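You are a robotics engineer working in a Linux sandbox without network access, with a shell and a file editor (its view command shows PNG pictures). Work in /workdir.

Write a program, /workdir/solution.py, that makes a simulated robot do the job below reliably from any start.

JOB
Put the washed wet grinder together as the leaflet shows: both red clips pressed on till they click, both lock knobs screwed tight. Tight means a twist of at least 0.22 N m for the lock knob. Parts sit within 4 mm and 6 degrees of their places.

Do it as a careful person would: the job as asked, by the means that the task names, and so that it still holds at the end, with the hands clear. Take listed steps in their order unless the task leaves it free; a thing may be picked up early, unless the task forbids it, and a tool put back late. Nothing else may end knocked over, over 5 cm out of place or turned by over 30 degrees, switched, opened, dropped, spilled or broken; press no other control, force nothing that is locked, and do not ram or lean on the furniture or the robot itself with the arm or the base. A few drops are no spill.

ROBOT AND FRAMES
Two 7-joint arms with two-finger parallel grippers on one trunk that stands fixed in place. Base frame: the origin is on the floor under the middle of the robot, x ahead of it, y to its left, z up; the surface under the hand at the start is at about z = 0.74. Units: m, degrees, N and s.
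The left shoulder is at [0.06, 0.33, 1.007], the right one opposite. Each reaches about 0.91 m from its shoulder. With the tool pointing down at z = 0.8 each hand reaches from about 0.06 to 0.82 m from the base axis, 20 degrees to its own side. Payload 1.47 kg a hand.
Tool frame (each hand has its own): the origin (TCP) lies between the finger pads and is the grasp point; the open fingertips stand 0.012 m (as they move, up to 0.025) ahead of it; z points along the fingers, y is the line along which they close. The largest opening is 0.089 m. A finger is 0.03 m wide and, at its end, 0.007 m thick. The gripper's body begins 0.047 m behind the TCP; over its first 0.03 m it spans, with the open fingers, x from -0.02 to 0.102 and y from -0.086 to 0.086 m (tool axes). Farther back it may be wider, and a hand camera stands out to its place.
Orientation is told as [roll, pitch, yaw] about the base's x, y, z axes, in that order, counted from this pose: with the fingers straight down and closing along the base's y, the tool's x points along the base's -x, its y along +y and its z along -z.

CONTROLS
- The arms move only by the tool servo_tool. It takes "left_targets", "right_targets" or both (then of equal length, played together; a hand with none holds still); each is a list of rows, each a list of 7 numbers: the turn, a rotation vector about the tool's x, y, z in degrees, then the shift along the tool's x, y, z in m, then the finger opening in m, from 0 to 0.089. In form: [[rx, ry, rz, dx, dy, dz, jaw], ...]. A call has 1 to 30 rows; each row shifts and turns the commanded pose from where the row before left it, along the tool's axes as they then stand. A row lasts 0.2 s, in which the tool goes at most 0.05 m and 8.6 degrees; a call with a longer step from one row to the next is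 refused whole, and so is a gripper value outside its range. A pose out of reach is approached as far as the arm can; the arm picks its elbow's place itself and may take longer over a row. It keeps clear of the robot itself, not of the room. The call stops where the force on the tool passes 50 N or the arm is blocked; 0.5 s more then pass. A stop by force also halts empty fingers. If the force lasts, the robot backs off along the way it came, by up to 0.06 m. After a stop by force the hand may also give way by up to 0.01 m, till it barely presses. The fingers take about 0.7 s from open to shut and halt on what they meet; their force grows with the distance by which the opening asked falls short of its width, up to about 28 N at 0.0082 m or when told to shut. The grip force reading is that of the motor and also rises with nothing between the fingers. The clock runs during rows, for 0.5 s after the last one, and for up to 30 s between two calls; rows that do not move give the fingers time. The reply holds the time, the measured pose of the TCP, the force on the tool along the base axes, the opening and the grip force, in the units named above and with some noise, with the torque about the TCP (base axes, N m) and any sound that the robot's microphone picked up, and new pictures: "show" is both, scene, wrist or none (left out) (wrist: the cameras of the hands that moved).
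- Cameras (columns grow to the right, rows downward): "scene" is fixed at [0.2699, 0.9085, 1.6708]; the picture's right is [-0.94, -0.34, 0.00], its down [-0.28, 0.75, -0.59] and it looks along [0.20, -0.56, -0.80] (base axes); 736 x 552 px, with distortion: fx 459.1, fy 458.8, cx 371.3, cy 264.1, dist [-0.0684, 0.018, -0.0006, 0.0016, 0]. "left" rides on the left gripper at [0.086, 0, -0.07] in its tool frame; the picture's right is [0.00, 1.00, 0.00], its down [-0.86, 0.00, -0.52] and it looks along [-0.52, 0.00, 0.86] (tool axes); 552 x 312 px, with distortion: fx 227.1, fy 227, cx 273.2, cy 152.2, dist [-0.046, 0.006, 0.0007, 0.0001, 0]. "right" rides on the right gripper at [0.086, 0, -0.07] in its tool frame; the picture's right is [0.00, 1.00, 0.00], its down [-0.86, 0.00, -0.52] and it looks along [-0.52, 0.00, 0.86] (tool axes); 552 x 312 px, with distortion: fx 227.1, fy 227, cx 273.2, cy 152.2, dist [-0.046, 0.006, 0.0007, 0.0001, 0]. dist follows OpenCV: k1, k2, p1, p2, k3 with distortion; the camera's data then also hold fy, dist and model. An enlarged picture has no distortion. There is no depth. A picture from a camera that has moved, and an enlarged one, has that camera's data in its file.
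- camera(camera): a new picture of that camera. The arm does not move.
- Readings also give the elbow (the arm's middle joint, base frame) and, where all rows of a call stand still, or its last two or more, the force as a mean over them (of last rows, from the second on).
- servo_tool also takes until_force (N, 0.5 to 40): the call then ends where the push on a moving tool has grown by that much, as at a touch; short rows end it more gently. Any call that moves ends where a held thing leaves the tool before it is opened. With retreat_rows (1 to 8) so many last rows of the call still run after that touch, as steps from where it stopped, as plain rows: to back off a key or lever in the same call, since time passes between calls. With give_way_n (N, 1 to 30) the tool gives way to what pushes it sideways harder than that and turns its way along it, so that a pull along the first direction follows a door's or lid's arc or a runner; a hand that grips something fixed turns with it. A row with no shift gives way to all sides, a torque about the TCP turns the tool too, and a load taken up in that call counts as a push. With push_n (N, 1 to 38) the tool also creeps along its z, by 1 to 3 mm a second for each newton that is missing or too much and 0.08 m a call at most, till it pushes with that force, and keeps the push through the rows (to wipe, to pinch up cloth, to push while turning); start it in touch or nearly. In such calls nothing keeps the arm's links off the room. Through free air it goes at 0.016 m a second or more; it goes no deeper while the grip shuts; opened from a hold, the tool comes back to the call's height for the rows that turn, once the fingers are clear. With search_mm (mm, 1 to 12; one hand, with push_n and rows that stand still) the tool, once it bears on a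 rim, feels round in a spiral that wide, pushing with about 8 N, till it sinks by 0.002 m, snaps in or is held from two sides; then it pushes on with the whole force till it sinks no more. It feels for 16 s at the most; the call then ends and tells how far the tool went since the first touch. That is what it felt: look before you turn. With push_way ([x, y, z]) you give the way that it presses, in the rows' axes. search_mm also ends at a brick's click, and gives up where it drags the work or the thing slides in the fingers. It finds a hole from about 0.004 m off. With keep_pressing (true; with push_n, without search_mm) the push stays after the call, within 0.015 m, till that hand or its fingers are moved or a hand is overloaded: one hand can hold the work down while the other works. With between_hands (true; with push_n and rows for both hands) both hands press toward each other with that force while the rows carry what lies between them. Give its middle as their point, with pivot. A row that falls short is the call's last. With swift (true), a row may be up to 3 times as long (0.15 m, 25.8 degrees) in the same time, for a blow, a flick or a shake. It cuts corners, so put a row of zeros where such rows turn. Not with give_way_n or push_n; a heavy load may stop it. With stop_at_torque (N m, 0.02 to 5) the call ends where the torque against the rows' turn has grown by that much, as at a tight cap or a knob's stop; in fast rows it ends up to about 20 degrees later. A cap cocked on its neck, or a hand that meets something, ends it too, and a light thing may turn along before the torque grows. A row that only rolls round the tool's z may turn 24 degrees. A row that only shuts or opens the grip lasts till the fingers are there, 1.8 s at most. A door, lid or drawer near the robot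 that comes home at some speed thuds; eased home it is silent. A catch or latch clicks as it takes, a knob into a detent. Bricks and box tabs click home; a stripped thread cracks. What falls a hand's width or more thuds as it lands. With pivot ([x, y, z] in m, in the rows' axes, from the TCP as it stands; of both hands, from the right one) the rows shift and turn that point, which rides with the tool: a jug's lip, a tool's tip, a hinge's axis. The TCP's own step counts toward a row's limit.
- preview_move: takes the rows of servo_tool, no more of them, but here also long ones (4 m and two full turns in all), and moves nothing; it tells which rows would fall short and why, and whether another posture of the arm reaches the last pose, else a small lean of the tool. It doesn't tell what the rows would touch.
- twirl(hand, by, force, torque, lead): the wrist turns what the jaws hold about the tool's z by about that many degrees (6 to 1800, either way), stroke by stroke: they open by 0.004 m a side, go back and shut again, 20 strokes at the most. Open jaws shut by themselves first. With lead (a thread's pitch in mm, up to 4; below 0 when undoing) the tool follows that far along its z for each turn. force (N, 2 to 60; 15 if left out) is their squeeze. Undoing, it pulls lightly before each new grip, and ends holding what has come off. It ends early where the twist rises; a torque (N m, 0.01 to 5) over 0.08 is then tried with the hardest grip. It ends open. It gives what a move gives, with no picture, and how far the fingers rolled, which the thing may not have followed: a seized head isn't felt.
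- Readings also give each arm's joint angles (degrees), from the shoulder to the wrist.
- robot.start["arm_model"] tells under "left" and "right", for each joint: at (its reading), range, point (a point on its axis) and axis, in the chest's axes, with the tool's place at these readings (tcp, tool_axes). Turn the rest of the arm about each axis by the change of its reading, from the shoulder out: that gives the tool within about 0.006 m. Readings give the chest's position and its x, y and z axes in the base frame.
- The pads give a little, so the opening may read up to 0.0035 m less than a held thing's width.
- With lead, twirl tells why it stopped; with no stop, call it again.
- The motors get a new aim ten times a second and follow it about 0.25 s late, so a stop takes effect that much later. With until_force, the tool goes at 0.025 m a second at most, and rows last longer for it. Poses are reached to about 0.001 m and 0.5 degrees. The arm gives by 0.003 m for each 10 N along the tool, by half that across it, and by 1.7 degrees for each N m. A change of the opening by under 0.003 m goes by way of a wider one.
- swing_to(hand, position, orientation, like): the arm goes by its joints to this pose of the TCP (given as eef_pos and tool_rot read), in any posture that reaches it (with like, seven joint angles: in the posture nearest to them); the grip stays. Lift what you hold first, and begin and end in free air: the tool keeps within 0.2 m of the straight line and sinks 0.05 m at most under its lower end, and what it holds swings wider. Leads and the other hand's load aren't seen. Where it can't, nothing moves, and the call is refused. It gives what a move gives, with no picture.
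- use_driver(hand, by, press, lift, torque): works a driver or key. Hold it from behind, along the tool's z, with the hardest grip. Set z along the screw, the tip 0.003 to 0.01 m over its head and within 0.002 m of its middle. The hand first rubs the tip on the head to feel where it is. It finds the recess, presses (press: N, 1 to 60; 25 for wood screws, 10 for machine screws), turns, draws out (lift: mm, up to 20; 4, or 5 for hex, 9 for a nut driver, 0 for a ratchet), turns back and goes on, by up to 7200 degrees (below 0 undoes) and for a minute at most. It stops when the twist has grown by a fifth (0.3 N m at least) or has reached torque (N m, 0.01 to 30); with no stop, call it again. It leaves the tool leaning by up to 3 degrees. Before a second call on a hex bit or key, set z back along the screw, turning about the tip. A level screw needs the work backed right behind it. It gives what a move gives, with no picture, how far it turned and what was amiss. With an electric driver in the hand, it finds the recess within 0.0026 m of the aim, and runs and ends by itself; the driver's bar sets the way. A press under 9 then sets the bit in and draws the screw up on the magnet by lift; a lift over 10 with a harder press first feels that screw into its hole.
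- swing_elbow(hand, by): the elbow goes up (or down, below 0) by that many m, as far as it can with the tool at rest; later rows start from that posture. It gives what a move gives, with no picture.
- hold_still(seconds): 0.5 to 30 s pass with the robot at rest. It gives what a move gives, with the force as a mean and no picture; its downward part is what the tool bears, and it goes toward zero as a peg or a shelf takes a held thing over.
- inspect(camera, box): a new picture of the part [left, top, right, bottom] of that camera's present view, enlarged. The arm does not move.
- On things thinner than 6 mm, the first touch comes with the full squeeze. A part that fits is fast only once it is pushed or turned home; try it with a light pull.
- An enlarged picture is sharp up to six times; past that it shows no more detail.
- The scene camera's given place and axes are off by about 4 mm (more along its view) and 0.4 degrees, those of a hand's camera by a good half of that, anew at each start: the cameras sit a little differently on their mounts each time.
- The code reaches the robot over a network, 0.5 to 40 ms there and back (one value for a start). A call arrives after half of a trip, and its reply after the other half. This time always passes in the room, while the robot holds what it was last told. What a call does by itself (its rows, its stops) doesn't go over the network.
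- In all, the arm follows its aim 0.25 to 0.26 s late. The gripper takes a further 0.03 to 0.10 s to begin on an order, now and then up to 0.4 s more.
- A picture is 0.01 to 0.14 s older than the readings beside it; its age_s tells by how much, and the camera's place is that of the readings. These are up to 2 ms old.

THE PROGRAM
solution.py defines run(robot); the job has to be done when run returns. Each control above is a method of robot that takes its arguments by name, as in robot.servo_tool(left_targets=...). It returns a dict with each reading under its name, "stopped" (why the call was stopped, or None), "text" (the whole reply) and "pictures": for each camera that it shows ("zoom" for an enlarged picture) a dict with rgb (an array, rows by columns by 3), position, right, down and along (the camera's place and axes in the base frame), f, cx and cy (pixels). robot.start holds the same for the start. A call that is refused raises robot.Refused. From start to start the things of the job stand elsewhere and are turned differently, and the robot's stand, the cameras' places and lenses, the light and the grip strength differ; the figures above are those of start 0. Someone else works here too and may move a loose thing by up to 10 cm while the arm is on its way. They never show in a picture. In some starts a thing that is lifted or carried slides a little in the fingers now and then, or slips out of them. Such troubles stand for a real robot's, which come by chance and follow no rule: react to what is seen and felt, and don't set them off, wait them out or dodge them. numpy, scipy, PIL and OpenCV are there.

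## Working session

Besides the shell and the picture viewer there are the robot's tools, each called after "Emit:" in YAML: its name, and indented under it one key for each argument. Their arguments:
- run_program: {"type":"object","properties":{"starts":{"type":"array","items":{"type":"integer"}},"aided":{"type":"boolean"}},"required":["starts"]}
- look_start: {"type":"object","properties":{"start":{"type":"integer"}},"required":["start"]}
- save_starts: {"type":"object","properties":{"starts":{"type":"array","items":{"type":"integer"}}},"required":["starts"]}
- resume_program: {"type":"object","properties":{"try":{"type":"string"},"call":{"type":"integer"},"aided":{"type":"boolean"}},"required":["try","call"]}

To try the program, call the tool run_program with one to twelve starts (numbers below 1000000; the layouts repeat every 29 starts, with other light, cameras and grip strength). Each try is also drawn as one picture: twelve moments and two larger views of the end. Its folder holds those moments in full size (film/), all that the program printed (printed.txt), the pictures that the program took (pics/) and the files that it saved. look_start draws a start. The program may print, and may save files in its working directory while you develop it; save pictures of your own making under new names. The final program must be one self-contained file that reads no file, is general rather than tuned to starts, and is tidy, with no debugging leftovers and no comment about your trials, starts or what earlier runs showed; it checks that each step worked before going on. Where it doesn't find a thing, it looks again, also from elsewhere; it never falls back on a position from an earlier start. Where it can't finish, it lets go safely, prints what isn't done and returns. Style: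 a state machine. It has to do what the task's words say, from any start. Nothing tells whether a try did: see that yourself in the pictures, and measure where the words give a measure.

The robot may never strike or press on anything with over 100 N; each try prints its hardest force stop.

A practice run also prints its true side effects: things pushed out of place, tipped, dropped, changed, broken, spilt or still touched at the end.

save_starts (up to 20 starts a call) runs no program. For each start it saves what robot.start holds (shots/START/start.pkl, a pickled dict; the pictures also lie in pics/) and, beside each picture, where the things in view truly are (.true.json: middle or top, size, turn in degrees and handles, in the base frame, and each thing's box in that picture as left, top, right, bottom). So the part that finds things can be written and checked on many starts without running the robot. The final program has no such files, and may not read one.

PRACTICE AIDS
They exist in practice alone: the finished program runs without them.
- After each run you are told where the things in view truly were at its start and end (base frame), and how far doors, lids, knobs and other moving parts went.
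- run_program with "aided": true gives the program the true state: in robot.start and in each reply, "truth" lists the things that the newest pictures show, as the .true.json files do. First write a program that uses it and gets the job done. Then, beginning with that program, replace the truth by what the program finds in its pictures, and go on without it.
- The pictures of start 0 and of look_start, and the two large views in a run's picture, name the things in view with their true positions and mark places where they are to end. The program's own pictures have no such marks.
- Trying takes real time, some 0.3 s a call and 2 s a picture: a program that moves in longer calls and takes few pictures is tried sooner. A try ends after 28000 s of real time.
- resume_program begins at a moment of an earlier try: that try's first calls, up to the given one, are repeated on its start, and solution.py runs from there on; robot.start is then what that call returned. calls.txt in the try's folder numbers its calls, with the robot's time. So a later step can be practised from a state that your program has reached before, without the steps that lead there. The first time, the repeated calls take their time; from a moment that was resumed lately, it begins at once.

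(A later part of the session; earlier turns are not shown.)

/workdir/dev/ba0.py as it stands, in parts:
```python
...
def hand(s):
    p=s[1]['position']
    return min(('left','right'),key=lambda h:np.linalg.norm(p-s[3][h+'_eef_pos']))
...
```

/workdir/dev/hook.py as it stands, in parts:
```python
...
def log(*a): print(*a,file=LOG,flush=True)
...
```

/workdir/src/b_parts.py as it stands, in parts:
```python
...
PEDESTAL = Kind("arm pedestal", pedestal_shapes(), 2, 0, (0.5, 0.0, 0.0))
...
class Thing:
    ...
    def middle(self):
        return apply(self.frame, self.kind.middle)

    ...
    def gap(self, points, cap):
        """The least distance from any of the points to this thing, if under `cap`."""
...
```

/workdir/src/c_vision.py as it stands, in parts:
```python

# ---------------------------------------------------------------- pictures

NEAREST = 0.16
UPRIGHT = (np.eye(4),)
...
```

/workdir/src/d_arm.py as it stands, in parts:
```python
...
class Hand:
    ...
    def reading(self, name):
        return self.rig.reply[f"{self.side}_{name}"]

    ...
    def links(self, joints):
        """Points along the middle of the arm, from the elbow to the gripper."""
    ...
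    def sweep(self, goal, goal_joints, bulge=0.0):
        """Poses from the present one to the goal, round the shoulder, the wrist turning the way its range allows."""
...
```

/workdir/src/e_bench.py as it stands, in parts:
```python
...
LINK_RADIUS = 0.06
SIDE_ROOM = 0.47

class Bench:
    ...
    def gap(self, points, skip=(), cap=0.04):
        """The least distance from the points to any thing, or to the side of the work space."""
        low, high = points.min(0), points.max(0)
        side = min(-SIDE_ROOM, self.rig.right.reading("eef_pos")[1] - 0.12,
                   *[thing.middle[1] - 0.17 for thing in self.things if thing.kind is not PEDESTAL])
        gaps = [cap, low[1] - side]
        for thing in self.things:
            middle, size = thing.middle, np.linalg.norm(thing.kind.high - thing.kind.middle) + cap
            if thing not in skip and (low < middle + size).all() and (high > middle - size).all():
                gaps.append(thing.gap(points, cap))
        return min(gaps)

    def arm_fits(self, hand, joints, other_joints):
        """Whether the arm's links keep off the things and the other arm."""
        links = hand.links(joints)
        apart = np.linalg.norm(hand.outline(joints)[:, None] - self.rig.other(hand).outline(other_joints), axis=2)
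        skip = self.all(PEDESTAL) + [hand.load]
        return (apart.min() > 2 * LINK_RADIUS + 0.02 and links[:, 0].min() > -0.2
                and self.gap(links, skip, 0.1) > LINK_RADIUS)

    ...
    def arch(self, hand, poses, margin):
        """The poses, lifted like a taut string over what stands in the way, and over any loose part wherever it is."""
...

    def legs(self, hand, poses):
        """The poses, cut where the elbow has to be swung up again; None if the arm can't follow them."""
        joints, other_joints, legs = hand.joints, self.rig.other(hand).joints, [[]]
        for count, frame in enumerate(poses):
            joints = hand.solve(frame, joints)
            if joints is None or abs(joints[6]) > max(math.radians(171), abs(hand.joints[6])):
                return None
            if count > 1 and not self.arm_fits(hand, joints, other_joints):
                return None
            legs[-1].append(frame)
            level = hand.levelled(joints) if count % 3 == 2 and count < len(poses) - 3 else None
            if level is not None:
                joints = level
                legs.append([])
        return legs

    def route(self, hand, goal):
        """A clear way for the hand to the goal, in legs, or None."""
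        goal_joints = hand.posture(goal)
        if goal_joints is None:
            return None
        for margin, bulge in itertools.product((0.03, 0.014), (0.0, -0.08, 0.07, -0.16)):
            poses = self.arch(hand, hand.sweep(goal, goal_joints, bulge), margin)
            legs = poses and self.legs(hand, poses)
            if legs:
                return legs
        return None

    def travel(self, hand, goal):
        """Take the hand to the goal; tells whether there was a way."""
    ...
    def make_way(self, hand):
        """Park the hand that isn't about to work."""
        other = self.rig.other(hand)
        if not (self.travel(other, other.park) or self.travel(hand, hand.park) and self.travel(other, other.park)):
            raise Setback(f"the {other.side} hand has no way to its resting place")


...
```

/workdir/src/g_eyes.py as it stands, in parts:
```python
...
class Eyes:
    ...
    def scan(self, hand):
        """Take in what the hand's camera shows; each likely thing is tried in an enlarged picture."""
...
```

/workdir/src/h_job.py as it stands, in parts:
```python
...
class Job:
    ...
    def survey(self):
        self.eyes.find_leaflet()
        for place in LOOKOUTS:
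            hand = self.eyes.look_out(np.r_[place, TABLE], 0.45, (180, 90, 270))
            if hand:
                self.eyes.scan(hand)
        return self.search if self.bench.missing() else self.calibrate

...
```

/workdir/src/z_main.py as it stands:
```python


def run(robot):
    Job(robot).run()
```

```bash
cd /workdir; grep "^== \(calibrate\|choose\)" runs/022_start14/log.txt | head -3;  grep "^== \(calibrate\|choose\)" runs/021_start14/log.txt | head -3; python3 - <<'EOF'
import re,collections
T=collections.Counter();C=collections.Counter();last=None
for l in open('/workdir/runs/022_start0/log.txt'):
    m=re.match(r'== (\w+) #\d+ n(\d+) real (\d+)',l)
    if m:
        if last: T[last[0]]+=int(m[3])-last[2];C[last[0]]+=int(m[2])-last[1]
        last=(m[1],int(m[2]),int(m[3]))
print([(k,v,C[k]) for k,v in T.most_common()])
EOF
nproc; free -g | head -2; ps aux --sort=-%cpu | head -5 | cut -c1-150
```

```text
== calibrate #1 n51 real 181 cpu 73
== choose #2 n101 real 270 cpu 82
== choose #5 n125 real 322 cpu 94
== calibrate #1 n53 real 192 cpu 75
== choose #2 n103 real 277 cpu 84
[('screw', 620, 6), ('approach', 310, 153), ('carry', 245, 82), ('insert', 200, 80), ('survey', 142, 52), ('calibrate', 102, 65), ('take', 99, 64), ('align', 95, 74), ('release', 72, 48), ('search', 67, 44), ('choose', 50, 0), ('lift', 44, 17), ('verify', 33, 30), ('ease', 25, 8), ('recover', 21, 12), ('roll_down', 16, 3), ('settle', 0, 0), ('click', 0, 0)]
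2
               total        used        free      shared  buff/cache   available
Mem:               3           0           3           0           0           3
USER       PID %CPU %MEM    VSZ   RSS TTY      STAT START   TIME COMMAND
agent     4953 50.0  0.1   7112  4220 ?        R    23:44   0:00 ps aux --sort=-%cpu
root      4720  0.7  0.0      0     0 ?        I    23:06   0:17 [kdamond.0]
root         1  0.5  0.3  67744 13504 ?        S<Ll 18:42   1:33 /process_api --firecracker-init --addr 0.0.0.0:2024 --max-ws-buffer-size 32768 --bloc
```

```bash
cd /workdir; grep -h "sight_closely\|PLAN\|measure_grip" runs/022_start0/log.txt | grep -A3 "PLAN.*right" | cut -c1-150; grep -h "sight_closely\|PLAN\|measure_grip" runs/022_start14/log.txt | grep -A3 "PLAN.*right" | cut -c1-150
```

```text
 PLAN 1s roller stone right cost 4.0 pitch 0  from [484.8 -360.9 0.0] h109.2 l0.0 to [450.2 181.9 113.8] h90.2 l0.0
 sight_closely 0.5s roller stone 0.54 q0.54 m0.4 s1.00 [483.3 -360.1 0.0] h109.1 l0.0 true [483.0 -360.0 0.0] h-71.0 l0.0 tilt0
 sight_closely 0.1s roller stone 0.57 q0.57 m0.4 s1.00 [483.5 -360.3 0.0] h108.9 l0.0 true [483.0 -360.0 0.0] h-71.0 l0.0 tilt0
 measure_grip 0.1s [483.8 -361.1 0.1] h108.6 l0.0 true [484.0 -360.0 0.0] h-71.0 l0.0 tilt0
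 PLAN 2s roller stone right cost 4.9 pitch 0 RELAY from [634.3 32.9 -0.0] h146.6 l0.0 to [312.1 -110.7 0.0] h135.0 l0.0
 sight_closely 0.2s roller stone 0.55 q0.55 m0.6 s1.00 [634.1 33.3 -0.0] h146.4 l0.0 true [634.0 33.0 0.0] h146.0 l0.0 tilt0
 sight_closely 0.7s roller stone 0.54 q0.54 m0.5 s1.00 [634.1 33.6 0.0] h146.3 l0.0 true [634.0 33.0 0.0] h146.0 l0.0 tilt0
 measure_grip 0.1s [633.9 34.2 0.2] h146.3 l0.1 true [635.0 33.0 0.0] h146.0 l0.0 tilt0
--
 PLAN 8s red clip right cost 8.1 pitch 12 RELAY from [300.7 290.6 -0.0] h102.5 l0.0 to [387.1 -60.7 0.0] h-135.0 l0.0
 sight_closely 0.4s red clip 0.90 q0.90 m1.0 s1.00 [301.6 287.6 0.0] h102.6 l0.0 true [300.0 287.0 0.0] h-77.0 l0.0 tilt0
 sight_closely 0.2s red clip 0.89 q0.89 m1.3 s1.00 [301.9 287.6 0.0] h102.6 l0.0 true [300.0 287.0 0.0] h-77.0 l0.0 tilt0
 measure_grip 0.1s [303.4 288.0 0.0] h102.6 l0.0 true [300.0 287.0 0.0] h-78.0 l0.0 tilt1
--
 PLAN 0s lock arm right cost 1.5 pitch 0  from [585.6 -60.9 -0.0] h-84.6 l0.0 to [450.5 230.5 222.2] h-90.0 l0.0
 sight_closely 0.2s lock arm 0.77 q0.81 m0.1 s0.72 [585.3 -62.8 0.0] h-84.4 l0.0 true [584.9 -63.0 0.0] h-84.0 l0.0 tilt0
 sight_closely 0.2s lock arm 0.75 q0.88 m0.3 s0.54 [585.1 -63.2 0.0] h-84.4 l0.0 true [584.9 -63.0 0.0] h-84.0 l0.0 tilt0
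 measure_grip 0.1s [585.7 -63.8 0.1] h-84.7 l0.0 true [586.4 -62.8 0.0] h-85.0 l0.0 tilt0
--
 PLAN 1s lock knob right cost 2.5 pitch 0  from [352.5 -344.2 0.0] h-3.5 l0.0 to [417.4 58.6 235.3] h-0.0 l0.0
 sight_closely 0.2s lock knob 0.55 q0.55 m0.4 s1.00 [351.5 -343.5 0.0] h-1.6 l0.0 true [351.0 -343.0 0.0] h172.0 l0.0 tilt0
 sight_closely 0.2s lock knob 0.58 q0.58 m0.8 s1.00 [351.3 -343.8 0.0] h-2.4 l0.0 true [351.0 -343.0 0.0] h172.0 l0.0 tilt0
 measure_grip 0.1s [351.5 -344.4 0.0] h-3.7 l0.0 true [352.0 -343.0 0.0] h171.0 l0.0 tilt2
 PLAN 13s roller stone right cost 5.0 pitch 0 RELAY from [573.9 -185.3 -0.0] h101.0 l0.0 to [404.3 -132.0 0.0] h90.0 l0.0
 sight_closely 0.7s roller stone 0.53 q0.53 m0.6 s1.00 [574.0 -184.5 0.0] h101.1 l0.0 true [574.0 -185.0 0.0] h-79.0 l0.0 tilt0
 sight_closely 0.2s roller stone 0.57 q0.57 m0.1 s1.00 [573.9 -184.5 0.0] h100.9 l0.0 true [574.0 -185.0 0.0] h-79.0 l0.0 tilt0
 measure_grip 0.1s [575.0 -184.4 0.2] h101.4 l0.0 true [575.0 -184.0 0.0] h-79.0 l0.0 tilt0
--
 PLAN 6s roller stone right cost 7.3 pitch 12 RELAY from [571.3 -86.3 0.0] h100.5 l0.0 to [404.3 -132.0 0.0] h135.0 l0.0
 sight_closely 0.7s roller stone 0.50 q0.50 m0.4 s1.00 [570.4 -86.7 0.0] h100.4 l0.0 true [570.0 -87.0 0.0] h-79.0 l0.0 tilt0
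 sight_closely 0.7s roller stone 0.46 q0.46 m0.6 s1.00 [570.2 -86.4 0.0] h100.2 l0.0 true [570.0 -87.0 0.0] h-79.0 l0.0 tilt0
 measure_grip 0.2s [570.0 -86.2 0.1] h100.9 l0.0 true [570.0 -87.0 0.0] h-80.0 l0.0 tilt0
--
 PLAN 10s red clip right cost 7.0 pitch 12 RELAY from [433.2 193.7 -0.0] h91.3 l0.0 to [404.3 -7.0 0.0] h45.0 l0.0
 sight_closely 0.2s red clip 0.90 q0.90 m1.3 s1.00 [434.9 194.6 0.0] h91.6 l0.0 true [434.0 195.0 0.0] h91.0 l0.0 tilt0
 sight_closely 0.2s red clip 0.88 q0.89 m1.5 s1.00 [435.3 194.6 0.0] h91.4 l0.0 true [434.0 195.0 0.0] h91.0 l0.0 tilt0
 measure_grip 0.2s [436.4 194.2 0.0] h93.1 l0.0 true [433.0 196.0 0.0] h92.0 l0.0 tilt1
--
 PLAN 0s lock arm right cost 2.5 pitch 12  from [679.8 -95.9 -0.0] h-89.9 l0.0 to [600.1 178.8 222.1] h-90.0 l0.0
 sight_closely 0.2s lock arm 0.82 q0.82 m0.4 s0.83 [679.8 -96.6 0.0] h-90.0 l0.0 true [680.0 -96.5 0.0] h-90.0 l0.0 tilt0
 sight_closely 0.2s lock arm 0.77 q0.83 m0.3 s0.68 [679.8 -97.0 0.0] h-90.0 l0.0 true [680.0 -96.5 0.0] h-90.0 l0.0 tilt0
 measure_grip 0.1s [679.2 -97.1 0.1] h-90.0 l0.0 true [679.0 -96.5 0.0] h-90.0 l0.0 tilt0
 PLAN 2s lock knob right cost 2.1 pitch 0  from [452.9 -432.0 -0.0] h-5.2 l0.0 to [567.0 6.8 235.2] h-0.0 l0.0
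 sight_closely 0.1s lock knob 0.60 q0.60 m1.4 s1.00 [452.2 -430.2 0.0] h-7.8 l0.0 true [452.0 -430.0 0.0] h109.0 l0.0 tilt0
 sight_closely 0.4s lock knob 0.53 q0.60 m2.2 s1.00 [452.2 -429.9 0.0] h3.6 l0.0 true [452.0 -430.0 0.0] h109.0 l0.0 tilt0
 measure_grip 0.1s [451.9 -429.6 0.0] h-5.2 l0.0 true [452.0 -430.0 0.0] h109.0 l0.0 tilt1
 PLAN 4s lock knob right cost 5.7 pitch 0 RELAY from [561.6 -368.4 0.0] h5.9 l0.0 to [404.3 -7.0 0.0] h5.9 l0.0
 sight_closely 0.2s lock knob 0.61 q0.61 m1.3 s1.00 [559.8 -367.5 0.0] h4.9 l0.0 true [560.0 -368.0 0.0] h-137.0 l0.0 tilt0
 sight_closely 0.1s lock knob 0.59 q0.61 m1.6 s1.00 [559.8 -367.4 0.0] h10.5 l0.0 true [560.0 -368.0 0.0] h-137.0 l0.0 tilt0
 measure_grip 0.1s [559.6 -367.4 0.0] h5.9 l0.0 true [560.0 -368.0 0.0] h-137.0 l0.0 tilt1
```

```bash
cd /workdir; cat > dev/sub.py <<'EOF'
A,B,C,D,E,F,G,H=[__import__('glob').glob(f'/workdir/src/{k}_*.py')[0] for k in 'abcdefgh']
def sub(p,a,b):
    s=open(p).read();assert s.count(a)==1,(p,a,s.count(a));open(p,'w').write(s.replace(a,b))
def cut(p,a,b,new):
    s=open(p).read();i=s.index(a);k=s.index(b,i) if b else len(s);open(p,'w').write(s[:i]+new+s[k:])
EOF
python3 - <<'EOF'
exec(open('/workdir/dev/sub.py').read())
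sub(E,"SIDE_ROOM = 0.47","SIDE_ROOM = 0.51")
sub(E,'''        side = min(-SIDE_ROOM, self.rig.right.reading("eef_pos")[1] - 0.12,
                   *[thing.middle[1] - 0.17 for thing in self.things if thing.kind is not PEDESTAL])
''','''        side = min(-SIDE_ROOM, self.rig.right.reading("eef_pos")[1] - 0.12, self.places[:, 1].min(initial=0) - 0.17)
''')
sub(E,"def arm_fits(self, hand, joints, other_joints):","def arm_fits(self, hand, joints, other_joints, slack=0.0):")
sub(E,'''        return (apart.min() > 2 * LINK_RADIUS + 0.02 and links[:, 0].min() > -0.2
                and self.gap(links, skip, 0.1) > LINK_RADIUS)''','''        return (apart.min() > 2 * LINK_RADIUS + 0.025 - 4 * slack and links[:, 0].min() > -0.2 - 4 * slack
                and self.gap(links, skip, 0.1) > LINK_RADIUS - slack)''')
sub(E,"def legs(self, hand, poses):","def legs(self, hand, poses, slack):")
sub(E,"self.arm_fits(hand, joints, other_joints):\n                return None","self.arm_fits(hand, joints, other_joints, slack):\n                return None")
sub(E,'''        for margin, bulge in itertools.product((0.03, 0.014), (0.0, -0.08, 0.07, -0.16)):
            poses = self.arch(hand, hand.sweep(goal, goal_joints, bulge), margin)
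            legs = poses and self.legs(hand, poses)''','''        for (margin, slack), bulge in itertools.product(((0.03, 0.0), (0.014, 0.003), (0.009, 0.007)),
                                                        (0.0, -0.08, 0.07, -0.16)):
            poses = self.arch(hand, hand.sweep(goal, goal_joints, bulge), margin)
            legs = poses and self.legs(hand, poses, slack)''')
cut(E,'''        """Park the hand that isn't about to work."""''','\n\n# ------','''        """Park the hand that isn't about to work; where it has no way, the other one is parked first."""
        other = self.rig.other(hand)
        if not self.travel(other, other.park) and self.travel(hand, hand.park):
            self.travel(other, other.park)
''')
sub(H,'''                self.eyes.scan(hand)
        return self.search''','''                self.eyes.scan(hand)
        return self.search''')
EOF
python3 dev/build.py
```

```text
(no output)
```

Emit:
run_program:
  starts: [1,2,3,4,5,6,7,8,9,10,11,12]
  aided: true

```text
start 1: the program ran to its end; ended at 378 s after 227 calls; force stops 0; side effects: none; picture: runs/023_start1/film.png
truly, at the start (base frame, m): black coupler middle [0.282, 0.296, 0.748], turned 89.0 degrees; grinder drum middle [0.349, 0.497, 0.795], turned -72.0 degrees; white bush middle [0.236, 0.209, 0.746], turned 97.0 degrees; roller cradle middle [0.311, -0.105, 0.799], turned -97.0 degrees; roller stone middle [0.484, -0.09, 0.768], turned -146.0 degrees; green wiper middle [0.466, 0.709, 0.762], turned -125.0 degrees; roller stone middle [0.364, -0.374, 0.768], turned -84.0 degrees; green wiper middle [0.339, 0.693, 0.762], turned 68.0 degrees; drum lid middle [0.638, 0.575, 0.752], turned -77.0 degrees; lock arm middle [0.552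, -0.257, 0.746], turned 180.0 degrees; red clip middle [0.304, 0.121, 0.749], turned -37.0 degrees; red clip middle [0.291, 0.074, 0.749], turned -55.0 degrees; lock knob middle [0.273, -0.242, 0.751], turned 176.0 degrees; lock knob middle [0.36, -0.278, 0.751], turned 11.0 degrees; grinder base middle [0.45, 0.184, 0.864], turned -90.0 degrees
truly, at the end (base frame, m): black coupler middle [0.45, 0.229, 0.833], turned 90.0 degrees; grinder drum middle [0.349, 0.497, 0.795], turned -72.0 degrees; white bush middle [0.236, 0.209, 0.746], turned 97.0 degrees; roller cradle middle [0.311, -0.105, 0.799], turned -97.0 degrees; roller stone middle [0.484, -0.09, 0.768], turned -146.0 degrees; green wiper middle [0.466, 0.709, 0.762], turned -125.0 degrees; roller stone middle [0.364, -0.374, 0.768], turned -84.0 degrees; green wiper middle [0.339, 0.693, 0.762], turned 68.0 degrees; drum lid middle [0.638, 0.575, 0.752], turned -77.0 degrees; lock arm middle [0.552, -0.257, 0.746], turned 180.0 degrees; red clip middle [0.304, 0.121, 0.749], turned -37.0 degrees; red clip middle [0.291, 0.074, 0.749], turned -55.0 degrees; lock knob middle [0.273, -0.242, 0.751], turned 176.0 degrees; lock knob middle [0.36, -0.278, 0.751], turned 11.0 degrees
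choose: no way was found to grip the grinder drum
choose: no way was found to grip the grinder drum
choose: no way was found to grip the grinder drum
choose: no way was found to grip the grinder drum
choose: no way was found to grip the grinder drum
choose: no way was found to grip the grinder drum
choose: no way was found to grip the grinder drum
choose: no way was found to grip the grinder drum
choose: no way was found to grip the grinder drum
Not done: grinder drum, white bush, roller cradle, roller stone, roller stone, red clip, red clip, green wiper, green wiper, drum lid, lock arm, lock knob, lock knob
open seats 13 calls 227 real 857 cpu 168

start 2: the program ran to its end; ended at 1247 s after 699 calls; force stops 0; side effects: none; picture: runs/023_start2/film.png
truly, at the start (base frame, m): black coupler middle [0.31, 0.29, 0.748], turned -78.0 degrees; grinder drum middle [0.383, 0.45, 0.795], turned -96.0 degrees; white bush middle [0.284, 0.112, 0.746], turned -81.0 degrees; roller cradle middle [0.349, -0.202, 0.799], turned -89.0 degrees; roller stone middle [0.476, -0.084, 0.768], turned 88.0 degrees; green wiper middle [0.668, 0.653, 0.762], turned -64.0 degrees; roller stone middle [0.487, -0.235, 0.768], turned 84.0 degrees; green wiper middle [0.306, 0.617, 0.762], turned -74.0 degrees; drum lid middle [0.629, 0.471, 0.752], turned -88.0 degrees; lock arm middle [0.651, -0.18, 0.746], turned 115.0 degrees; red clip middle [0.357, 0.025, 0.749], turned 156.0 degrees; red clip middle [0.299, -0.022, 0.749], turned 111.0 degrees; lock knob middle [0.398, -0.355, 0.751], turned -13.0 degrees; lock knob middle [0.478, -0.342, 0.751], turned 92.0 degrees; grinder base middle [0.5, 0.134, 0.864], turned -90.0 degrees
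truly, at the end (base frame, m): grinder drum middle [0.501, 0.179, 0.882], turned -94.0 degrees; roller cradle middle [0.501, 0.179, 0.919], turned -89.0 degrees; roller stone middle [0.501, 0.228, 0.882], turned 90.0 degrees; green wiper middle [0.43, 0.182, 0.89], turned 90.0 degrees; roller stone middle [0.503, 0.129, 0.882], turned 91.0 degrees; green wiper middle [0.574, 0.176, 0.89], turned -90.0 degrees; drum lid middle [0.501, 0.179, 0.942], turned -91.0 degrees; lock arm middle [0.5, 0.091, 0.969], turned -91.0 degrees; red clip middle [0.501, 0.258, 0.922], turned -90.0 degrees; red clip middle [0.502, 0.1, 0.922], turned 90.0 degrees; lock knob middle [0.533, 0.008, 0.986], turned -36.0 degrees; lock knob middle [0.467, 0.008, 0.986], turned 74.0 degrees
click: the clip didn't click
The grinder is put together.
open seats 0 calls 699 real 2565 cpu 162

start 3: the program ran to its end; ended at 1340 s after 740 calls; force stops 0; side effects: none; picture: runs/023_start3/film.png
truly, at the start (base frame, m): black coupler middle [0.36, 0.229, 0.748], turned -174.0 degrees; grinder drum middle [0.415, 0.528, 0.795], turned -99.0 degrees; white bush middle [0.366, 0.115, 0.746], turned 82.0 degrees; roller cradle middle [0.429, -0.138, 0.799], turned -93.0 degrees; roller stone middle [0.355, -0.285, 0.768], turned 139.0 degrees; roller stone middle [0.572, -0.279, 0.768], turned -115.0 degrees; green wiper middle [0.338, 0.708, 0.762], turned -139.0 degrees; drum lid middle [0.673, 0.615, 0.752], turned -167.0 degrees; lock arm middle [0.803, -0.077, 0.746], turned -156.0 degrees; red clip middle [0.38, 0.052, 0.749], turned -91.0 degrees; red clip middle [0.345, 0.005, 0.749], turned 62.0 degrees; lock knob middle [0.621, -0.099, 0.751], turned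 18.0 degrees; lock knob middle [0.589, -0.166, 0.751], turned -4.0 degrees; grinder base middle [0.55, 0.184, 0.864], turned -90.0 degrees
truly, at the end (base frame, m): grinder drum middle [0.55, 0.229, 0.882], turned 161.0 degrees; roller cradle middle [0.55, 0.229, 0.919], turned -89.0 degrees; roller stone middle [0.55, 0.18, 0.882], turned -89.0 degrees; green wiper middle [0.621, 0.226, 0.89], turned -89.0 degrees; roller stone middle [0.549, 0.277, 0.882], turned -90.0 degrees; green wiper middle [0.479, 0.233, 0.89], turned 91.0 degrees; drum lid middle [0.55, 0.229, 0.942], turned -167.0 degrees; lock arm middle [0.551, 0.141, 0.969], turned -90.0 degrees; red clip middle [0.551, 0.15, 0.922], turned 91.0 degrees; red clip middle [0.549, 0.308, 0.922], turned 92.0 degrees; lock knob middle [0.517, 0.058, 0.986], turned 0.0 degrees; lock knob middle [0.583, 0.058, 0.986], turned -26.0 degrees
insert: the red clip met nothing at its place
The grinder is put together.
open seats 0 calls 740 real 2607 cpu 183

start 4: the program ran to its end; ended at 1267 s after 688 calls; force stops 0; side effects: none; picture: runs/023_start4/film.png
truly, at the start (base frame, m): black coupler middle [0.316, 0.295, 0.748], turned 4.0 degrees; grinder drum middle [0.384, 0.467, 0.795], turned -98.0 degrees; white bush middle [0.338, 0.184, 0.746], turned -92.0 degrees; roller cradle middle [0.338, -0.214, 0.799], turned -91.0 degrees; roller stone middle [0.462, -0.119, 0.768], turned -89.0 degrees; green wiper middle [0.594, 0.679, 0.762], turned -21.0 degrees; roller stone middle [0.325, -0.015, 0.768], turned -35.0 degrees; green wiper middle [0.533, 0.729, 0.762], turned -159.0 degrees; drum lid middle [0.626, 0.471, 0.752], turned -90.0 degrees; lock arm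 middle [0.673, -0.159, 0.746], turned -16.0 degrees; red clip middle [0.307, 0.127, 0.749], turned 108.0 degrees; red clip middle [0.387, -0.095, 0.749], turned -76.0 degrees; lock knob middle [0.478, -0.238, 0.751], turned -20.0 degrees; lock knob middle [0.596, -0.314, 0.751], turned 91.0 degrees; grinder base middle [0.5, 0.134, 0.864], turned -90.0 degrees; leaflet middle [0.854, 0.177, 0.873], turned -89.0 degrees
truly, at the end (base frame, m): black coupler middle [0.501, 0.18, 0.833], turned 0.0 degrees; grinder drum middle [0.501, 0.181, 0.882], turned -103.0 degrees; white bush middle [0.502, 0.181, 0.86], turned -135.0 degrees; roller cradle middle [0.502, 0.18, 0.919], turned -89.0 degrees; roller stone middle [0.503, 0.131, 0.882], turned 91.0 degrees; green wiper middle [0.574, 0.177, 0.89], turned -89.0 degrees; roller stone middle [0.501, 0.229, 0.882], turned -89.0 degrees; green wiper middle [0.43, 0.184, 0.89], turned 90.0 degrees; drum lid middle [0.5, 0.18, 0.942], turned -91.0 degrees; lock arm middle [0.501, 0.091, 0.969], turned -90.0 degrees; red clip middle [0.503, 0.101, 0.922], turned 91.0 degrees; red clip middle [0.5, 0.26, 0.922], turned -89.0 degrees; lock knob middle [0.533, 0.008, 0.986], turned -43.0 degrees; lock knob middle [0.467, 0.008, 0.986], turned 61.0 degrees
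approach: there is no way to the roller cradle
approach: there is no way to the roller cradle
approach: there is no way to the roller cradle
The grinder is put together.
open seats 0 calls 688 real 2541 cpu 190

start 5: the program ran to its end; ended at 1233 s after 676 calls; force stops 0; side effects: none; picture: runs/023_start5/film.png
truly, at the start (base frame, m): black coupler middle [0.309, 0.308, 0.748], turned -103.0 degrees; grinder drum middle [0.352, 0.497, 0.795], turned -89.0 degrees; white bush middle [0.298, 0.245, 0.746], turned -84.0 degrees; roller cradle middle [0.338, -0.167, 0.799], turned -87.0 degrees; roller stone middle [0.458, -0.12, 0.768], turned -90.0 degrees; green wiper middle [0.469, 0.775, 0.762], turned -10.0 degrees; roller stone middle [0.713, -0.005, 0.768], turned 158.0 degrees; green wiper middle [0.449, 0.699, 0.762], turned -85.0 degrees; drum lid middle [0.593, 0.505, 0.752], turned -83.0 degrees; lock arm middle [0.668, -0.197, 0.746], turned -130.0 degrees; red clip middle [0.336, 0.102, 0.749], turned 107.0 degrees; red clip middle [0.335, -0.02, 0.749], turned 67.0 degrees; lock knob middle [0.404, -0.308, 0.751], turned -53.0 degrees; lock knob middle [0.422, -0.425, 0.751], turned 67.0 degrees; grinder base middle [0.5, 0.134, 0.864], turned -90.0 degrees
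truly, at the end (base frame, m): black coupler middle [0.5, 0.179, 0.833], turned -90.0 degrees; grinder drum middle [0.5, 0.179, 0.882], turned -79.0 degrees; roller cradle middle [0.501, 0.18, 0.919], turned -89.0 degrees; roller stone middle [0.502, 0.131, 0.882], turned 91.0 degrees; green wiper middle [0.429, 0.182, 0.89], turned 91.0 degrees; roller stone middle [0.5, 0.229, 0.882], turned 90.0 degrees; green wiper middle [0.572, 0.177, 0.89], turned -90.0 degrees; drum lid middle [0.5, 0.18, 0.942], turned -84.0 degrees; lock arm middle [0.501, 0.092, 0.969], turned -90.0 degrees; red clip middle [0.502, 0.1, 0.922], turned 91.0 degrees; red clip middle [0.499, 0.259, 0.922], turned 92.0 degrees; lock knob middle [0.467, 0.008, 0.986], turned -73.0 degrees; lock knob middle [0.533, 0.008, 0.986], turned 56.0 degrees
carry: stopped in row 7 (right hand): the held thing left the tool; the commanded pose is now the measured one
The grinder is put together.
open seats 0 calls 676 real 2440 cpu 161

start 6: the program ran to its end; ended at 1690 s after 990 calls; force stops 0; side effects: none; picture: runs/023_start6/film.png
truly, at the start (base frame, m): black coupler middle [0.358, 0.288, 0.748], turned 6.0 degrees; grinder drum middle [0.43, 0.485, 0.795], turned -98.0 degrees; white bush middle [0.405, 0.13, 0.746], turned -129.0 degrees; roller cradle middle [0.393, -0.139, 0.799], turned -89.0 degrees; roller stone middle [0.56, -0.229, 0.768], turned 67.0 degrees; roller stone middle [0.417, -0.313, 0.768], turned 176.0 degrees; green wiper middle [0.413, 0.642, 0.762], turned 109.0 degrees; drum lid middle [0.78, 0.559, 0.752], turned 9.0 degrees; lock arm middle [0.745, -0.175, 0.746], turned -144.0 degrees; red clip middle [0.377, -0.022, 0.749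], turned 1.0 degrees; red clip middle [0.348, 0.089, 0.749], turned 1.0 degrees; lock knob middle [0.334, -0.319, 0.751], turned 180.0 degrees; lock knob middle [0.57, -0.05, 0.751], turned -85.0 degrees; grinder base middle [0.55, 0.184, 0.864], turned -90.0 degrees
truly, at the end (base frame, m): grinder drum middle [0.549, 0.229, 0.882], turned -98.0 degrees; roller cradle middle [0.55, 0.23, 0.919], turned -89.0 degrees; roller stone middle [0.549, 0.279, 0.882], turned 91.0 degrees; green wiper middle [0.621, 0.227, 0.89], turned -88.0 degrees; roller stone middle [0.55, 0.18, 0.882], turned -89.0 degrees; green wiper middle [0.478, 0.233, 0.89], turned 90.0 degrees; drum lid middle [0.551, 0.231, 0.942], turned -22.0 degrees; lock arm middle [0.55, 0.142, 0.969], turned -90.0 degrees; red clip middle [0.55, 0.151, 0.922], turned 91.0 degrees; red clip middle [0.549, 0.309, 0.922], turned 91.0 degrees; lock knob middle [0.583, 0.058, 0.986], turned 151.0 degrees; lock knob middle [0.517, 0.058, 0.986], turned -89.0 degrees
click: the clip didn't click
ease: the green wiper doesn't go on
The grinder is put together.
open seats 0 calls 990 real 3316 cpu 223

start 7: the program ran to its end; ended at 1379 s after 775 calls; force stops 0; side effects: none; picture: runs/023_start7/film.png
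truly, at the start (base frame, m): black coupler middle [0.277, 0.384, 0.748], turned -96.0 degrees; grinder drum middle [0.323, 0.548, 0.795], turned -90.0 degrees; roller cradle middle [0.281, -0.08, 0.799], turned -88.0 degrees; roller stone middle [0.419, -0.015, 0.768], turned -93.0 degrees; green wiper middle [0.288, 0.874, 0.762], turned 136.0 degrees; roller stone middle [0.421, -0.246, 0.768], turned -157.0 degrees; drum lid middle [0.574, 0.61, 0.752], turned 70.0 degrees; lock arm middle [0.54, -0.063, 0.746], turned -87.0 degrees; red clip middle [0.274, 0.138, 0.749], turned -111.0 degrees; red clip middle [0.228, 0.148, 0.749], turned 15.0 degrees; lock knob middle [0.418, -0.118, 0.751], turned 127.0 degrees; lock knob middle [0.569, -0.268, 0.751], turned 98.0 degrees; grinder base middle [0.45, 0.234, 0.864], turned -90.0 degrees
truly, at the end (base frame, m): grinder drum middle [0.45, 0.28, 0.882], turned -91.0 degrees; roller cradle middle [0.449, 0.28, 0.919], turned -90.0 degrees; roller stone middle [0.448, 0.33, 0.882], turned 90.0 degrees; green wiper middle [0.377, 0.284, 0.89], turned 91.0 degrees; roller stone middle [0.449, 0.232, 0.882], turned -90.0 degrees; green wiper middle [0.52, 0.277, 0.89], turned -90.0 degrees; drum lid middle [0.45, 0.281, 0.942], turned 69.0 degrees; lock arm middle [0.449, 0.191, 0.969], turned -90.0 degrees; red clip middle [0.449, 0.36, 0.922], turned 91.0 degrees; red clip middle [0.449, 0.201, 0.922], turned -90.0 degrees; lock knob middle [0.483, 0.108, 0.986], turned 94.0 degrees; lock knob middle [0.417, 0.108, 0.986], turned 72.0 degrees
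insert: the red clip met nothing at its place
insert: the red clip met nothing at its place
The grinder is put together.
open seats 0 calls 775 real 2592 cpu 163

start 8: the program ran to its end; ended at 1420 s after 788 calls; force stops 0; side effects: none; picture: runs/023_start8/film.png
truly, at the start (base frame, m): black coupler middle [0.407, 0.207, 0.748], turned 14.0 degrees; grinder drum middle [0.469, 0.577, 0.795], turned -78.0 degrees; white bush middle [0.443, 0.134, 0.746], turned 13.0 degrees; roller cradle middle [0.459, -0.08, 0.799], turned -85.0 degrees; roller stone middle [0.779, 0.052, 0.768], turned -133.0 degrees; green wiper middle [0.405, 0.793, 0.762], turned -141.0 degrees; roller stone middle [0.393, -0.238, 0.768], turned 164.0 degrees; green wiper middle [0.616, 0.76, 0.762], turned 151.0 degrees; drum lid middle [0.736, 0.53, 0.752], turned -179.0 degrees; lock arm middle [0.733, -0.159, 0.746], turned -173.0 degrees; red clip middle [0.402, 0.123, 0.749], turned -15.0 degrees; red clip middle [0.447, 0.078, 0.749], turned -88.0 degrees; lock knob middle [0.611, -0.328, 0.751], turned -35.0 degrees; lock knob middle [0.489, -0.261, 0.751], turned -101.0 degrees; grinder base middle [0.6, 0.234, 0.864], turned -90.0 degrees
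truly, at the end (base frame, m): grinder drum middle [0.599, 0.281, 0.882], turned -79.0 degrees; roller cradle middle [0.599, 0.28, 0.919], turned -92.0 degrees; roller stone middle [0.597, 0.231, 0.882], turned 89.0 degrees; green wiper middle [0.67, 0.274, 0.89], turned -91.0 degrees; roller stone middle [0.6, 0.33, 0.882], turned 89.0 degrees; green wiper middle [0.527, 0.287, 0.89], turned 88.0 degrees; drum lid middle [0.601, 0.281, 0.942], turned -179.0 degrees; lock arm middle [0.599, 0.191, 0.969], turned -90.0 degrees; red clip middle [0.596, 0.201, 0.922], turned -92.0 degrees; red clip middle [0.601, 0.36, 0.922], turned -91.0 degrees; lock knob middle [0.633, 0.108, 0.986], turned -61.0 degrees; lock knob middle [0.567, 0.108, 0.986], turned -116.0 degrees
click: the clip didn't click
The grinder is put together.
open seats 0 calls 788 real 2715 cpu 189

start 9: the program ran to its end; ended at 853 s after 490 calls; force stops 0; side effects: none; picture: runs/023_start9/film.png
truly, at the start (base frame, m): black coupler middle [0.268, 0.066, 0.748], turned 92.0 degrees; grinder drum middle [0.353, 0.515, 0.795], turned -90.0 degrees; white bush middle [0.22, 0.252, 0.746], turned 109.0 degrees; roller cradle middle [0.299, -0.106, 0.799], turned -87.0 degrees; roller stone middle [0.36, -0.299, 0.768], turned -92.0 degrees; green wiper middle [0.57, 0.71, 0.762], turned 157.0 degrees; roller stone middle [0.64, 0.047, 0.768], turned 82.0 degrees; green wiper middle [0.389, 0.778, 0.762], turned -13.0 degrees; drum lid middle [0.602, 0.545, 0.752], turned -90.0 degrees; lock arm middle [0.542, -0.131, 0.746], turned -23.0 degrees; red clip middle [0.284, 0.127, 0.749], turned 178.0 degrees; red clip middle [0.299, 0.274, 0.749], turned 122.0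 degrees; lock knob middle [0.496, -0.272, 0.751], turned -135.0 degrees; lock knob middle [0.287, -0.291, 0.751], turned -176.0 degrees; grinder base middle [0.45, 0.184, 0.864], turned -90.0 degrees
truly, at the end (base frame, m): grinder drum middle [0.449, 0.23, 0.882], turned -93.0 degrees; white bush middle [0.22, 0.252, 0.746], turned 109.0 degrees; roller cradle middle [0.299, -0.106, 0.799], turned -87.0 degrees; roller stone middle [0.36, -0.299, 0.768], turned -92.0 degrees; green wiper middle [0.57, 0.71, 0.762], turned 157.0 degrees; roller stone middle [0.64, 0.047, 0.768], turned 82.0 degrees; green wiper middle [0.389, 0.778, 0.762], turned -13.0 degrees; drum lid middle [0.602, 0.545, 0.752], turned -90.0 degrees; lock arm middle [0.542, -0.131, 0.746], turned -23.0 degrees; red clip middle [0.284, 0.127, 0.749], turned 178.0 degrees; red clip middle [0.299, 0.274, 0.749], turned 122.0 degrees; lock knob middle [0.496, -0.272, 0.751], turned -135.0 degrees; lock knob middle [0.287, -0.291, 0.751], turned -176.0 degrees; grinder base middle [0.45, 0.184, 0.864], turned -90.0 degrees
choose: the white bush wasn't found
approach: there is no way to the white bush
approach: there is no way to the white bush
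approach: there is no way to the white bush
approach: there is no way to the white bush
approach: there is no way to the white bush
approach: there is no way to the white bush
approach: there is no way to the white bush
approach: there is no way to the white bush
Not done: white bush, roller cradle, roller stone, roller stone, red clip, red clip, green wiper, green wiper, drum lid, lock arm, lock knob, lock knob
open seats 12 calls 490 real 1669 cpu 367

start 10: the program ran to its end; ended at 1000 s after 771 calls; force stops 0; side effects: none; picture: runs/023_start10/film.png
truly, at the start (base frame, m): black coupler middle [0.261, 0.284, 0.748], turned 174.0 degrees; grinder drum middle [0.34, 0.51, 0.795], turned -90.0 degrees; white bush middle [0.268, 0.367, 0.746], turned -94.0 degrees; roller cradle middle [0.287, -0.126, 0.799], turned -83.0 degrees; roller stone middle [0.439, -0.382, 0.768], turned -80.0 degrees; green wiper middle [0.279, 0.708, 0.762], turned -150.0 degrees; roller stone middle [0.418, -0.172, 0.768], turned -81.0 degrees; green wiper middle [0.544, 0.765, 0.762], turned -90.0 degrees; drum lid middle [0.585, 0.528, 0.752], turned -93.0 degrees; lock arm middle [0.59, -0.239, 0.746], turned -174.0 degrees; red clip middle [0.309, 0.148, 0.749], turned 10.0 degrees; red clip middle [0.288, 0.042, 0.749], turned 71.0 degrees; lock knob middle [0.288, -0.288, 0.751], turned 163.0 degrees; lock knob middle [0.466, -0.061, 0.751], turned 141.0 degrees; grinder base middle [0.45, 0.184, 0.864], turned -90.0 degrees
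truly, at the end (base frame, m): grinder drum middle [0.45, 0.23, 0.882], turned -88.0 degrees; roller cradle middle [0.45, 0.23, 0.919], turned -90.0 degrees; roller stone middle [0.357, -0.084, 0.768], turned 45.0 degrees; green wiper middle [0.279, 0.708, 0.762], turned -150.0 degrees; roller stone middle [0.45, 0.182, 0.882], turned -90.0 degrees; green wiper middle [0.544, 0.765, 0.762], turned -90.0 degrees; drum lid middle [0.585, 0.528, 0.752], turned -93.0 degrees; lock arm middle [0.59, -0.239, 0.746], turned -174.0 degrees; red clip middle [0.309, 0.148, 0.749], turned 10.0 degrees; red clip middle [0.288, 0.042, 0.749], turned 71.0 degrees; lock knob middle [0.288, -0.288, 0.751], turned 163.0 degrees; lock knob middle [0.466, -0.061, 0.751], turned 141.0 degrees
approach: there is no way to the roller cradle
approach: there is no way to the roller cradle
approach: there is no way to the roller cradle
approach: there is no way to the roller cradle
approach: there is no way to the roller cradle
approach: there is no way to the roller cradle
approach: there is no way to the roller cradle
approach: there is no way to the roller stone
approach: there is no way to the roller stone
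carry: stopped in row 7 (right hand): the held thing left the tool; the commanded pose is now the measured one
approach: there is no way to the roller stone
approach: there is no way to the roller stone
approach: there is no way to the roller stone
approach: there is no way to the roller stone
approach: there is no way to the roller stone
approach: there is no way to the roller stone
approach: there is no way to the roller stone
approach: there is no way to the roller stone
Not done: roller stone, red clip, red clip, green wiper, green wiper, drum lid, lock arm, lock knob, lock knob
open seats 9 calls 771 real 1873 cpu 211

start 11: the program ran to its end; ended at 1277 s after 697 calls; force stops 0; side effects: none; picture: runs/023_start11/film.png
truly, at the start (base frame, m): black coupler middle [0.318, 0.223, 0.748], turned 38.0 degrees; grinder drum middle [0.355, 0.477, 0.795], turned -92.0 degrees; white bush middle [0.337, 0.106, 0.746], turned -37.0 degrees; roller cradle middle [0.385, -0.202, 0.799], turned -81.0 degrees; roller stone middle [0.536, -0.034, 0.768], turned 88.0 degrees; green wiper middle [0.505, 0.554, 0.762], turned -172.0 degrees; roller stone middle [0.523, -0.371, 0.768], turned 28.0 degrees; green wiper middle [0.346, 0.795, 0.762], turned 24.0 degrees; drum lid middle [0.732, 0.551, 0.752], turned 153.0 degrees; lock arm middle [0.701, -0.186, 0.746], turned 111.0 degrees; red clip middle [0.267, 0.083, 0.749], turned -59.0 degrees; red clip middle [0.431, -0.013, 0.749], turned 116.0 degrees; lock knob middle [0.423, -0.38, 0.751], turned -145.0 degrees; lock knob middle [0.37, -0.053, 0.751], turned -69.0 degrees; grinder base middle [0.5, 0.184, 0.864], turned -90.0 degrees
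truly, at the end (base frame, m): black coupler middle [0.5, 0.229, 0.833], turned 90.0 degrees; grinder drum middle [0.501, 0.23, 0.882], turned -88.0 degrees; white bush middle [0.501, 0.231, 0.86], turned 36.0 degrees; roller cradle middle [0.501, 0.23, 0.919], turned -90.0 degrees; roller stone middle [0.501, 0.28, 0.882], turned 90.0 degrees; green wiper middle [0.55, 0.234, 0.89], turned 90.0 degrees; roller stone middle [0.501, 0.181, 0.882], turned 91.0 degrees; green wiper middle [0.429, 0.234, 0.89], turned 90.0 degrees; drum lid middle [0.501, 0.229, 0.942], turned 153.0 degrees; lock arm middle [0.5, 0.142, 0.969], turned -90.0 degrees; red clip middle [0.501, 0.309, 0.922], turned -90.0 degrees; red clip middle [0.501, 0.151, 0.922], turned -90.0 degrees; lock knob middle [0.467, 0.058, 0.986], turned -159.0 degrees; lock knob middle [0.533, 0.058, 0.986], turned -88.0 degrees
click: the clip didn't click
The grinder is put together.
open seats 0 calls 697 real 2552 cpu 182

start 12: the program ran to its end; ended at 1410 s after 946 calls; force stops 0; side effects: none; picture: runs/023_start12/film.png
truly, at the start (base frame, m): black coupler middle [0.337, 0.179, 0.748], turned 94.0 degrees; grinder drum middle [0.373, 0.485, 0.795], turned -96.0 degrees; white bush middle [0.318, 0.022, 0.746], turned 149.0 degrees; roller cradle middle [0.338, -0.135, 0.799], turned -90.0 degrees; roller stone middle [0.674, -0.013, 0.768], turned 84.0 degrees; green wiper middle [0.373, 0.742, 0.762], turned 75.0 degrees; roller stone middle [0.343, -0.353, 0.768], turned -173.0 degrees; green wiper middle [0.425, 0.679, 0.762], turned -167.0 degrees; drum lid middle [0.711, 0.565, 0.752], turned 23.0 degrees; lock arm middle [0.699, -0.219, 0.746],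 turned 16.0 degrees; red clip middle [0.275, 0.259, 0.749], turned -175.0 degrees; red clip middle [0.307, 0.063, 0.749], turned 103.0 degrees; lock knob middle [0.533, -0.229, 0.751], turned 81.0 degrees; lock knob middle [0.497, -0.086, 0.751], turned -142.0 degrees; grinder base middle [0.5, 0.134, 0.864], turned -90.0 degrees
truly, at the end (base frame, m): grinder drum middle [0.5, 0.181, 0.882], turned -51.0 degrees; roller cradle middle [0.5, 0.181, 0.919], turned -86.0 degrees; roller stone middle [0.497, 0.23, 0.882], turned -86.0 degrees; green wiper middle [0.373, 0.742, 0.762], turned 75.0 degrees; roller stone middle [0.505, 0.132, 0.882], turned -86.0 degrees; green wiper middle [0.425, 0.679, 0.762], turned -167.0 degrees; drum lid middle [0.711, 0.565, 0.752], turned 23.0 degrees; lock arm middle [0.699, -0.219, 0.746], turned 16.0 degrees; red clip middle [0.499, 0.246, 0.918], turned 94.0 degrees; red clip middle [0.507, 0.102, 0.922], turned 95.0 degrees; lock knob middle [0.533, -0.229, 0.751], turned 81.0 degrees; lock knob middle [0.497, -0.086, 0.751], turned -142.0 degrees
roll_down: the drum met something above its place
carry: stopped in row 8 (right hand): the held thing left the tool; the commanded pose is now the measured one
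choose: no way was found to grip the roller stone
approach: the arm fell short
carry: stopped in row 2 (right hand): the held thing left the tool; the commanded pose is now the measured one
click: the clip didn't click
click: the clip didn't click
carry: stopped in row 7 (left hand): the held thing left the tool; the commanded pose is now the measured one
click: the clip didn't click
click: the clip didn't click
click: the clip didn't click
click: the clip didn't click
Not done: red clip, green wiper, green wiper, drum lid, lock arm, lock knob, lock knob
open seats 7 calls 946 real 2713 cpu 256
```

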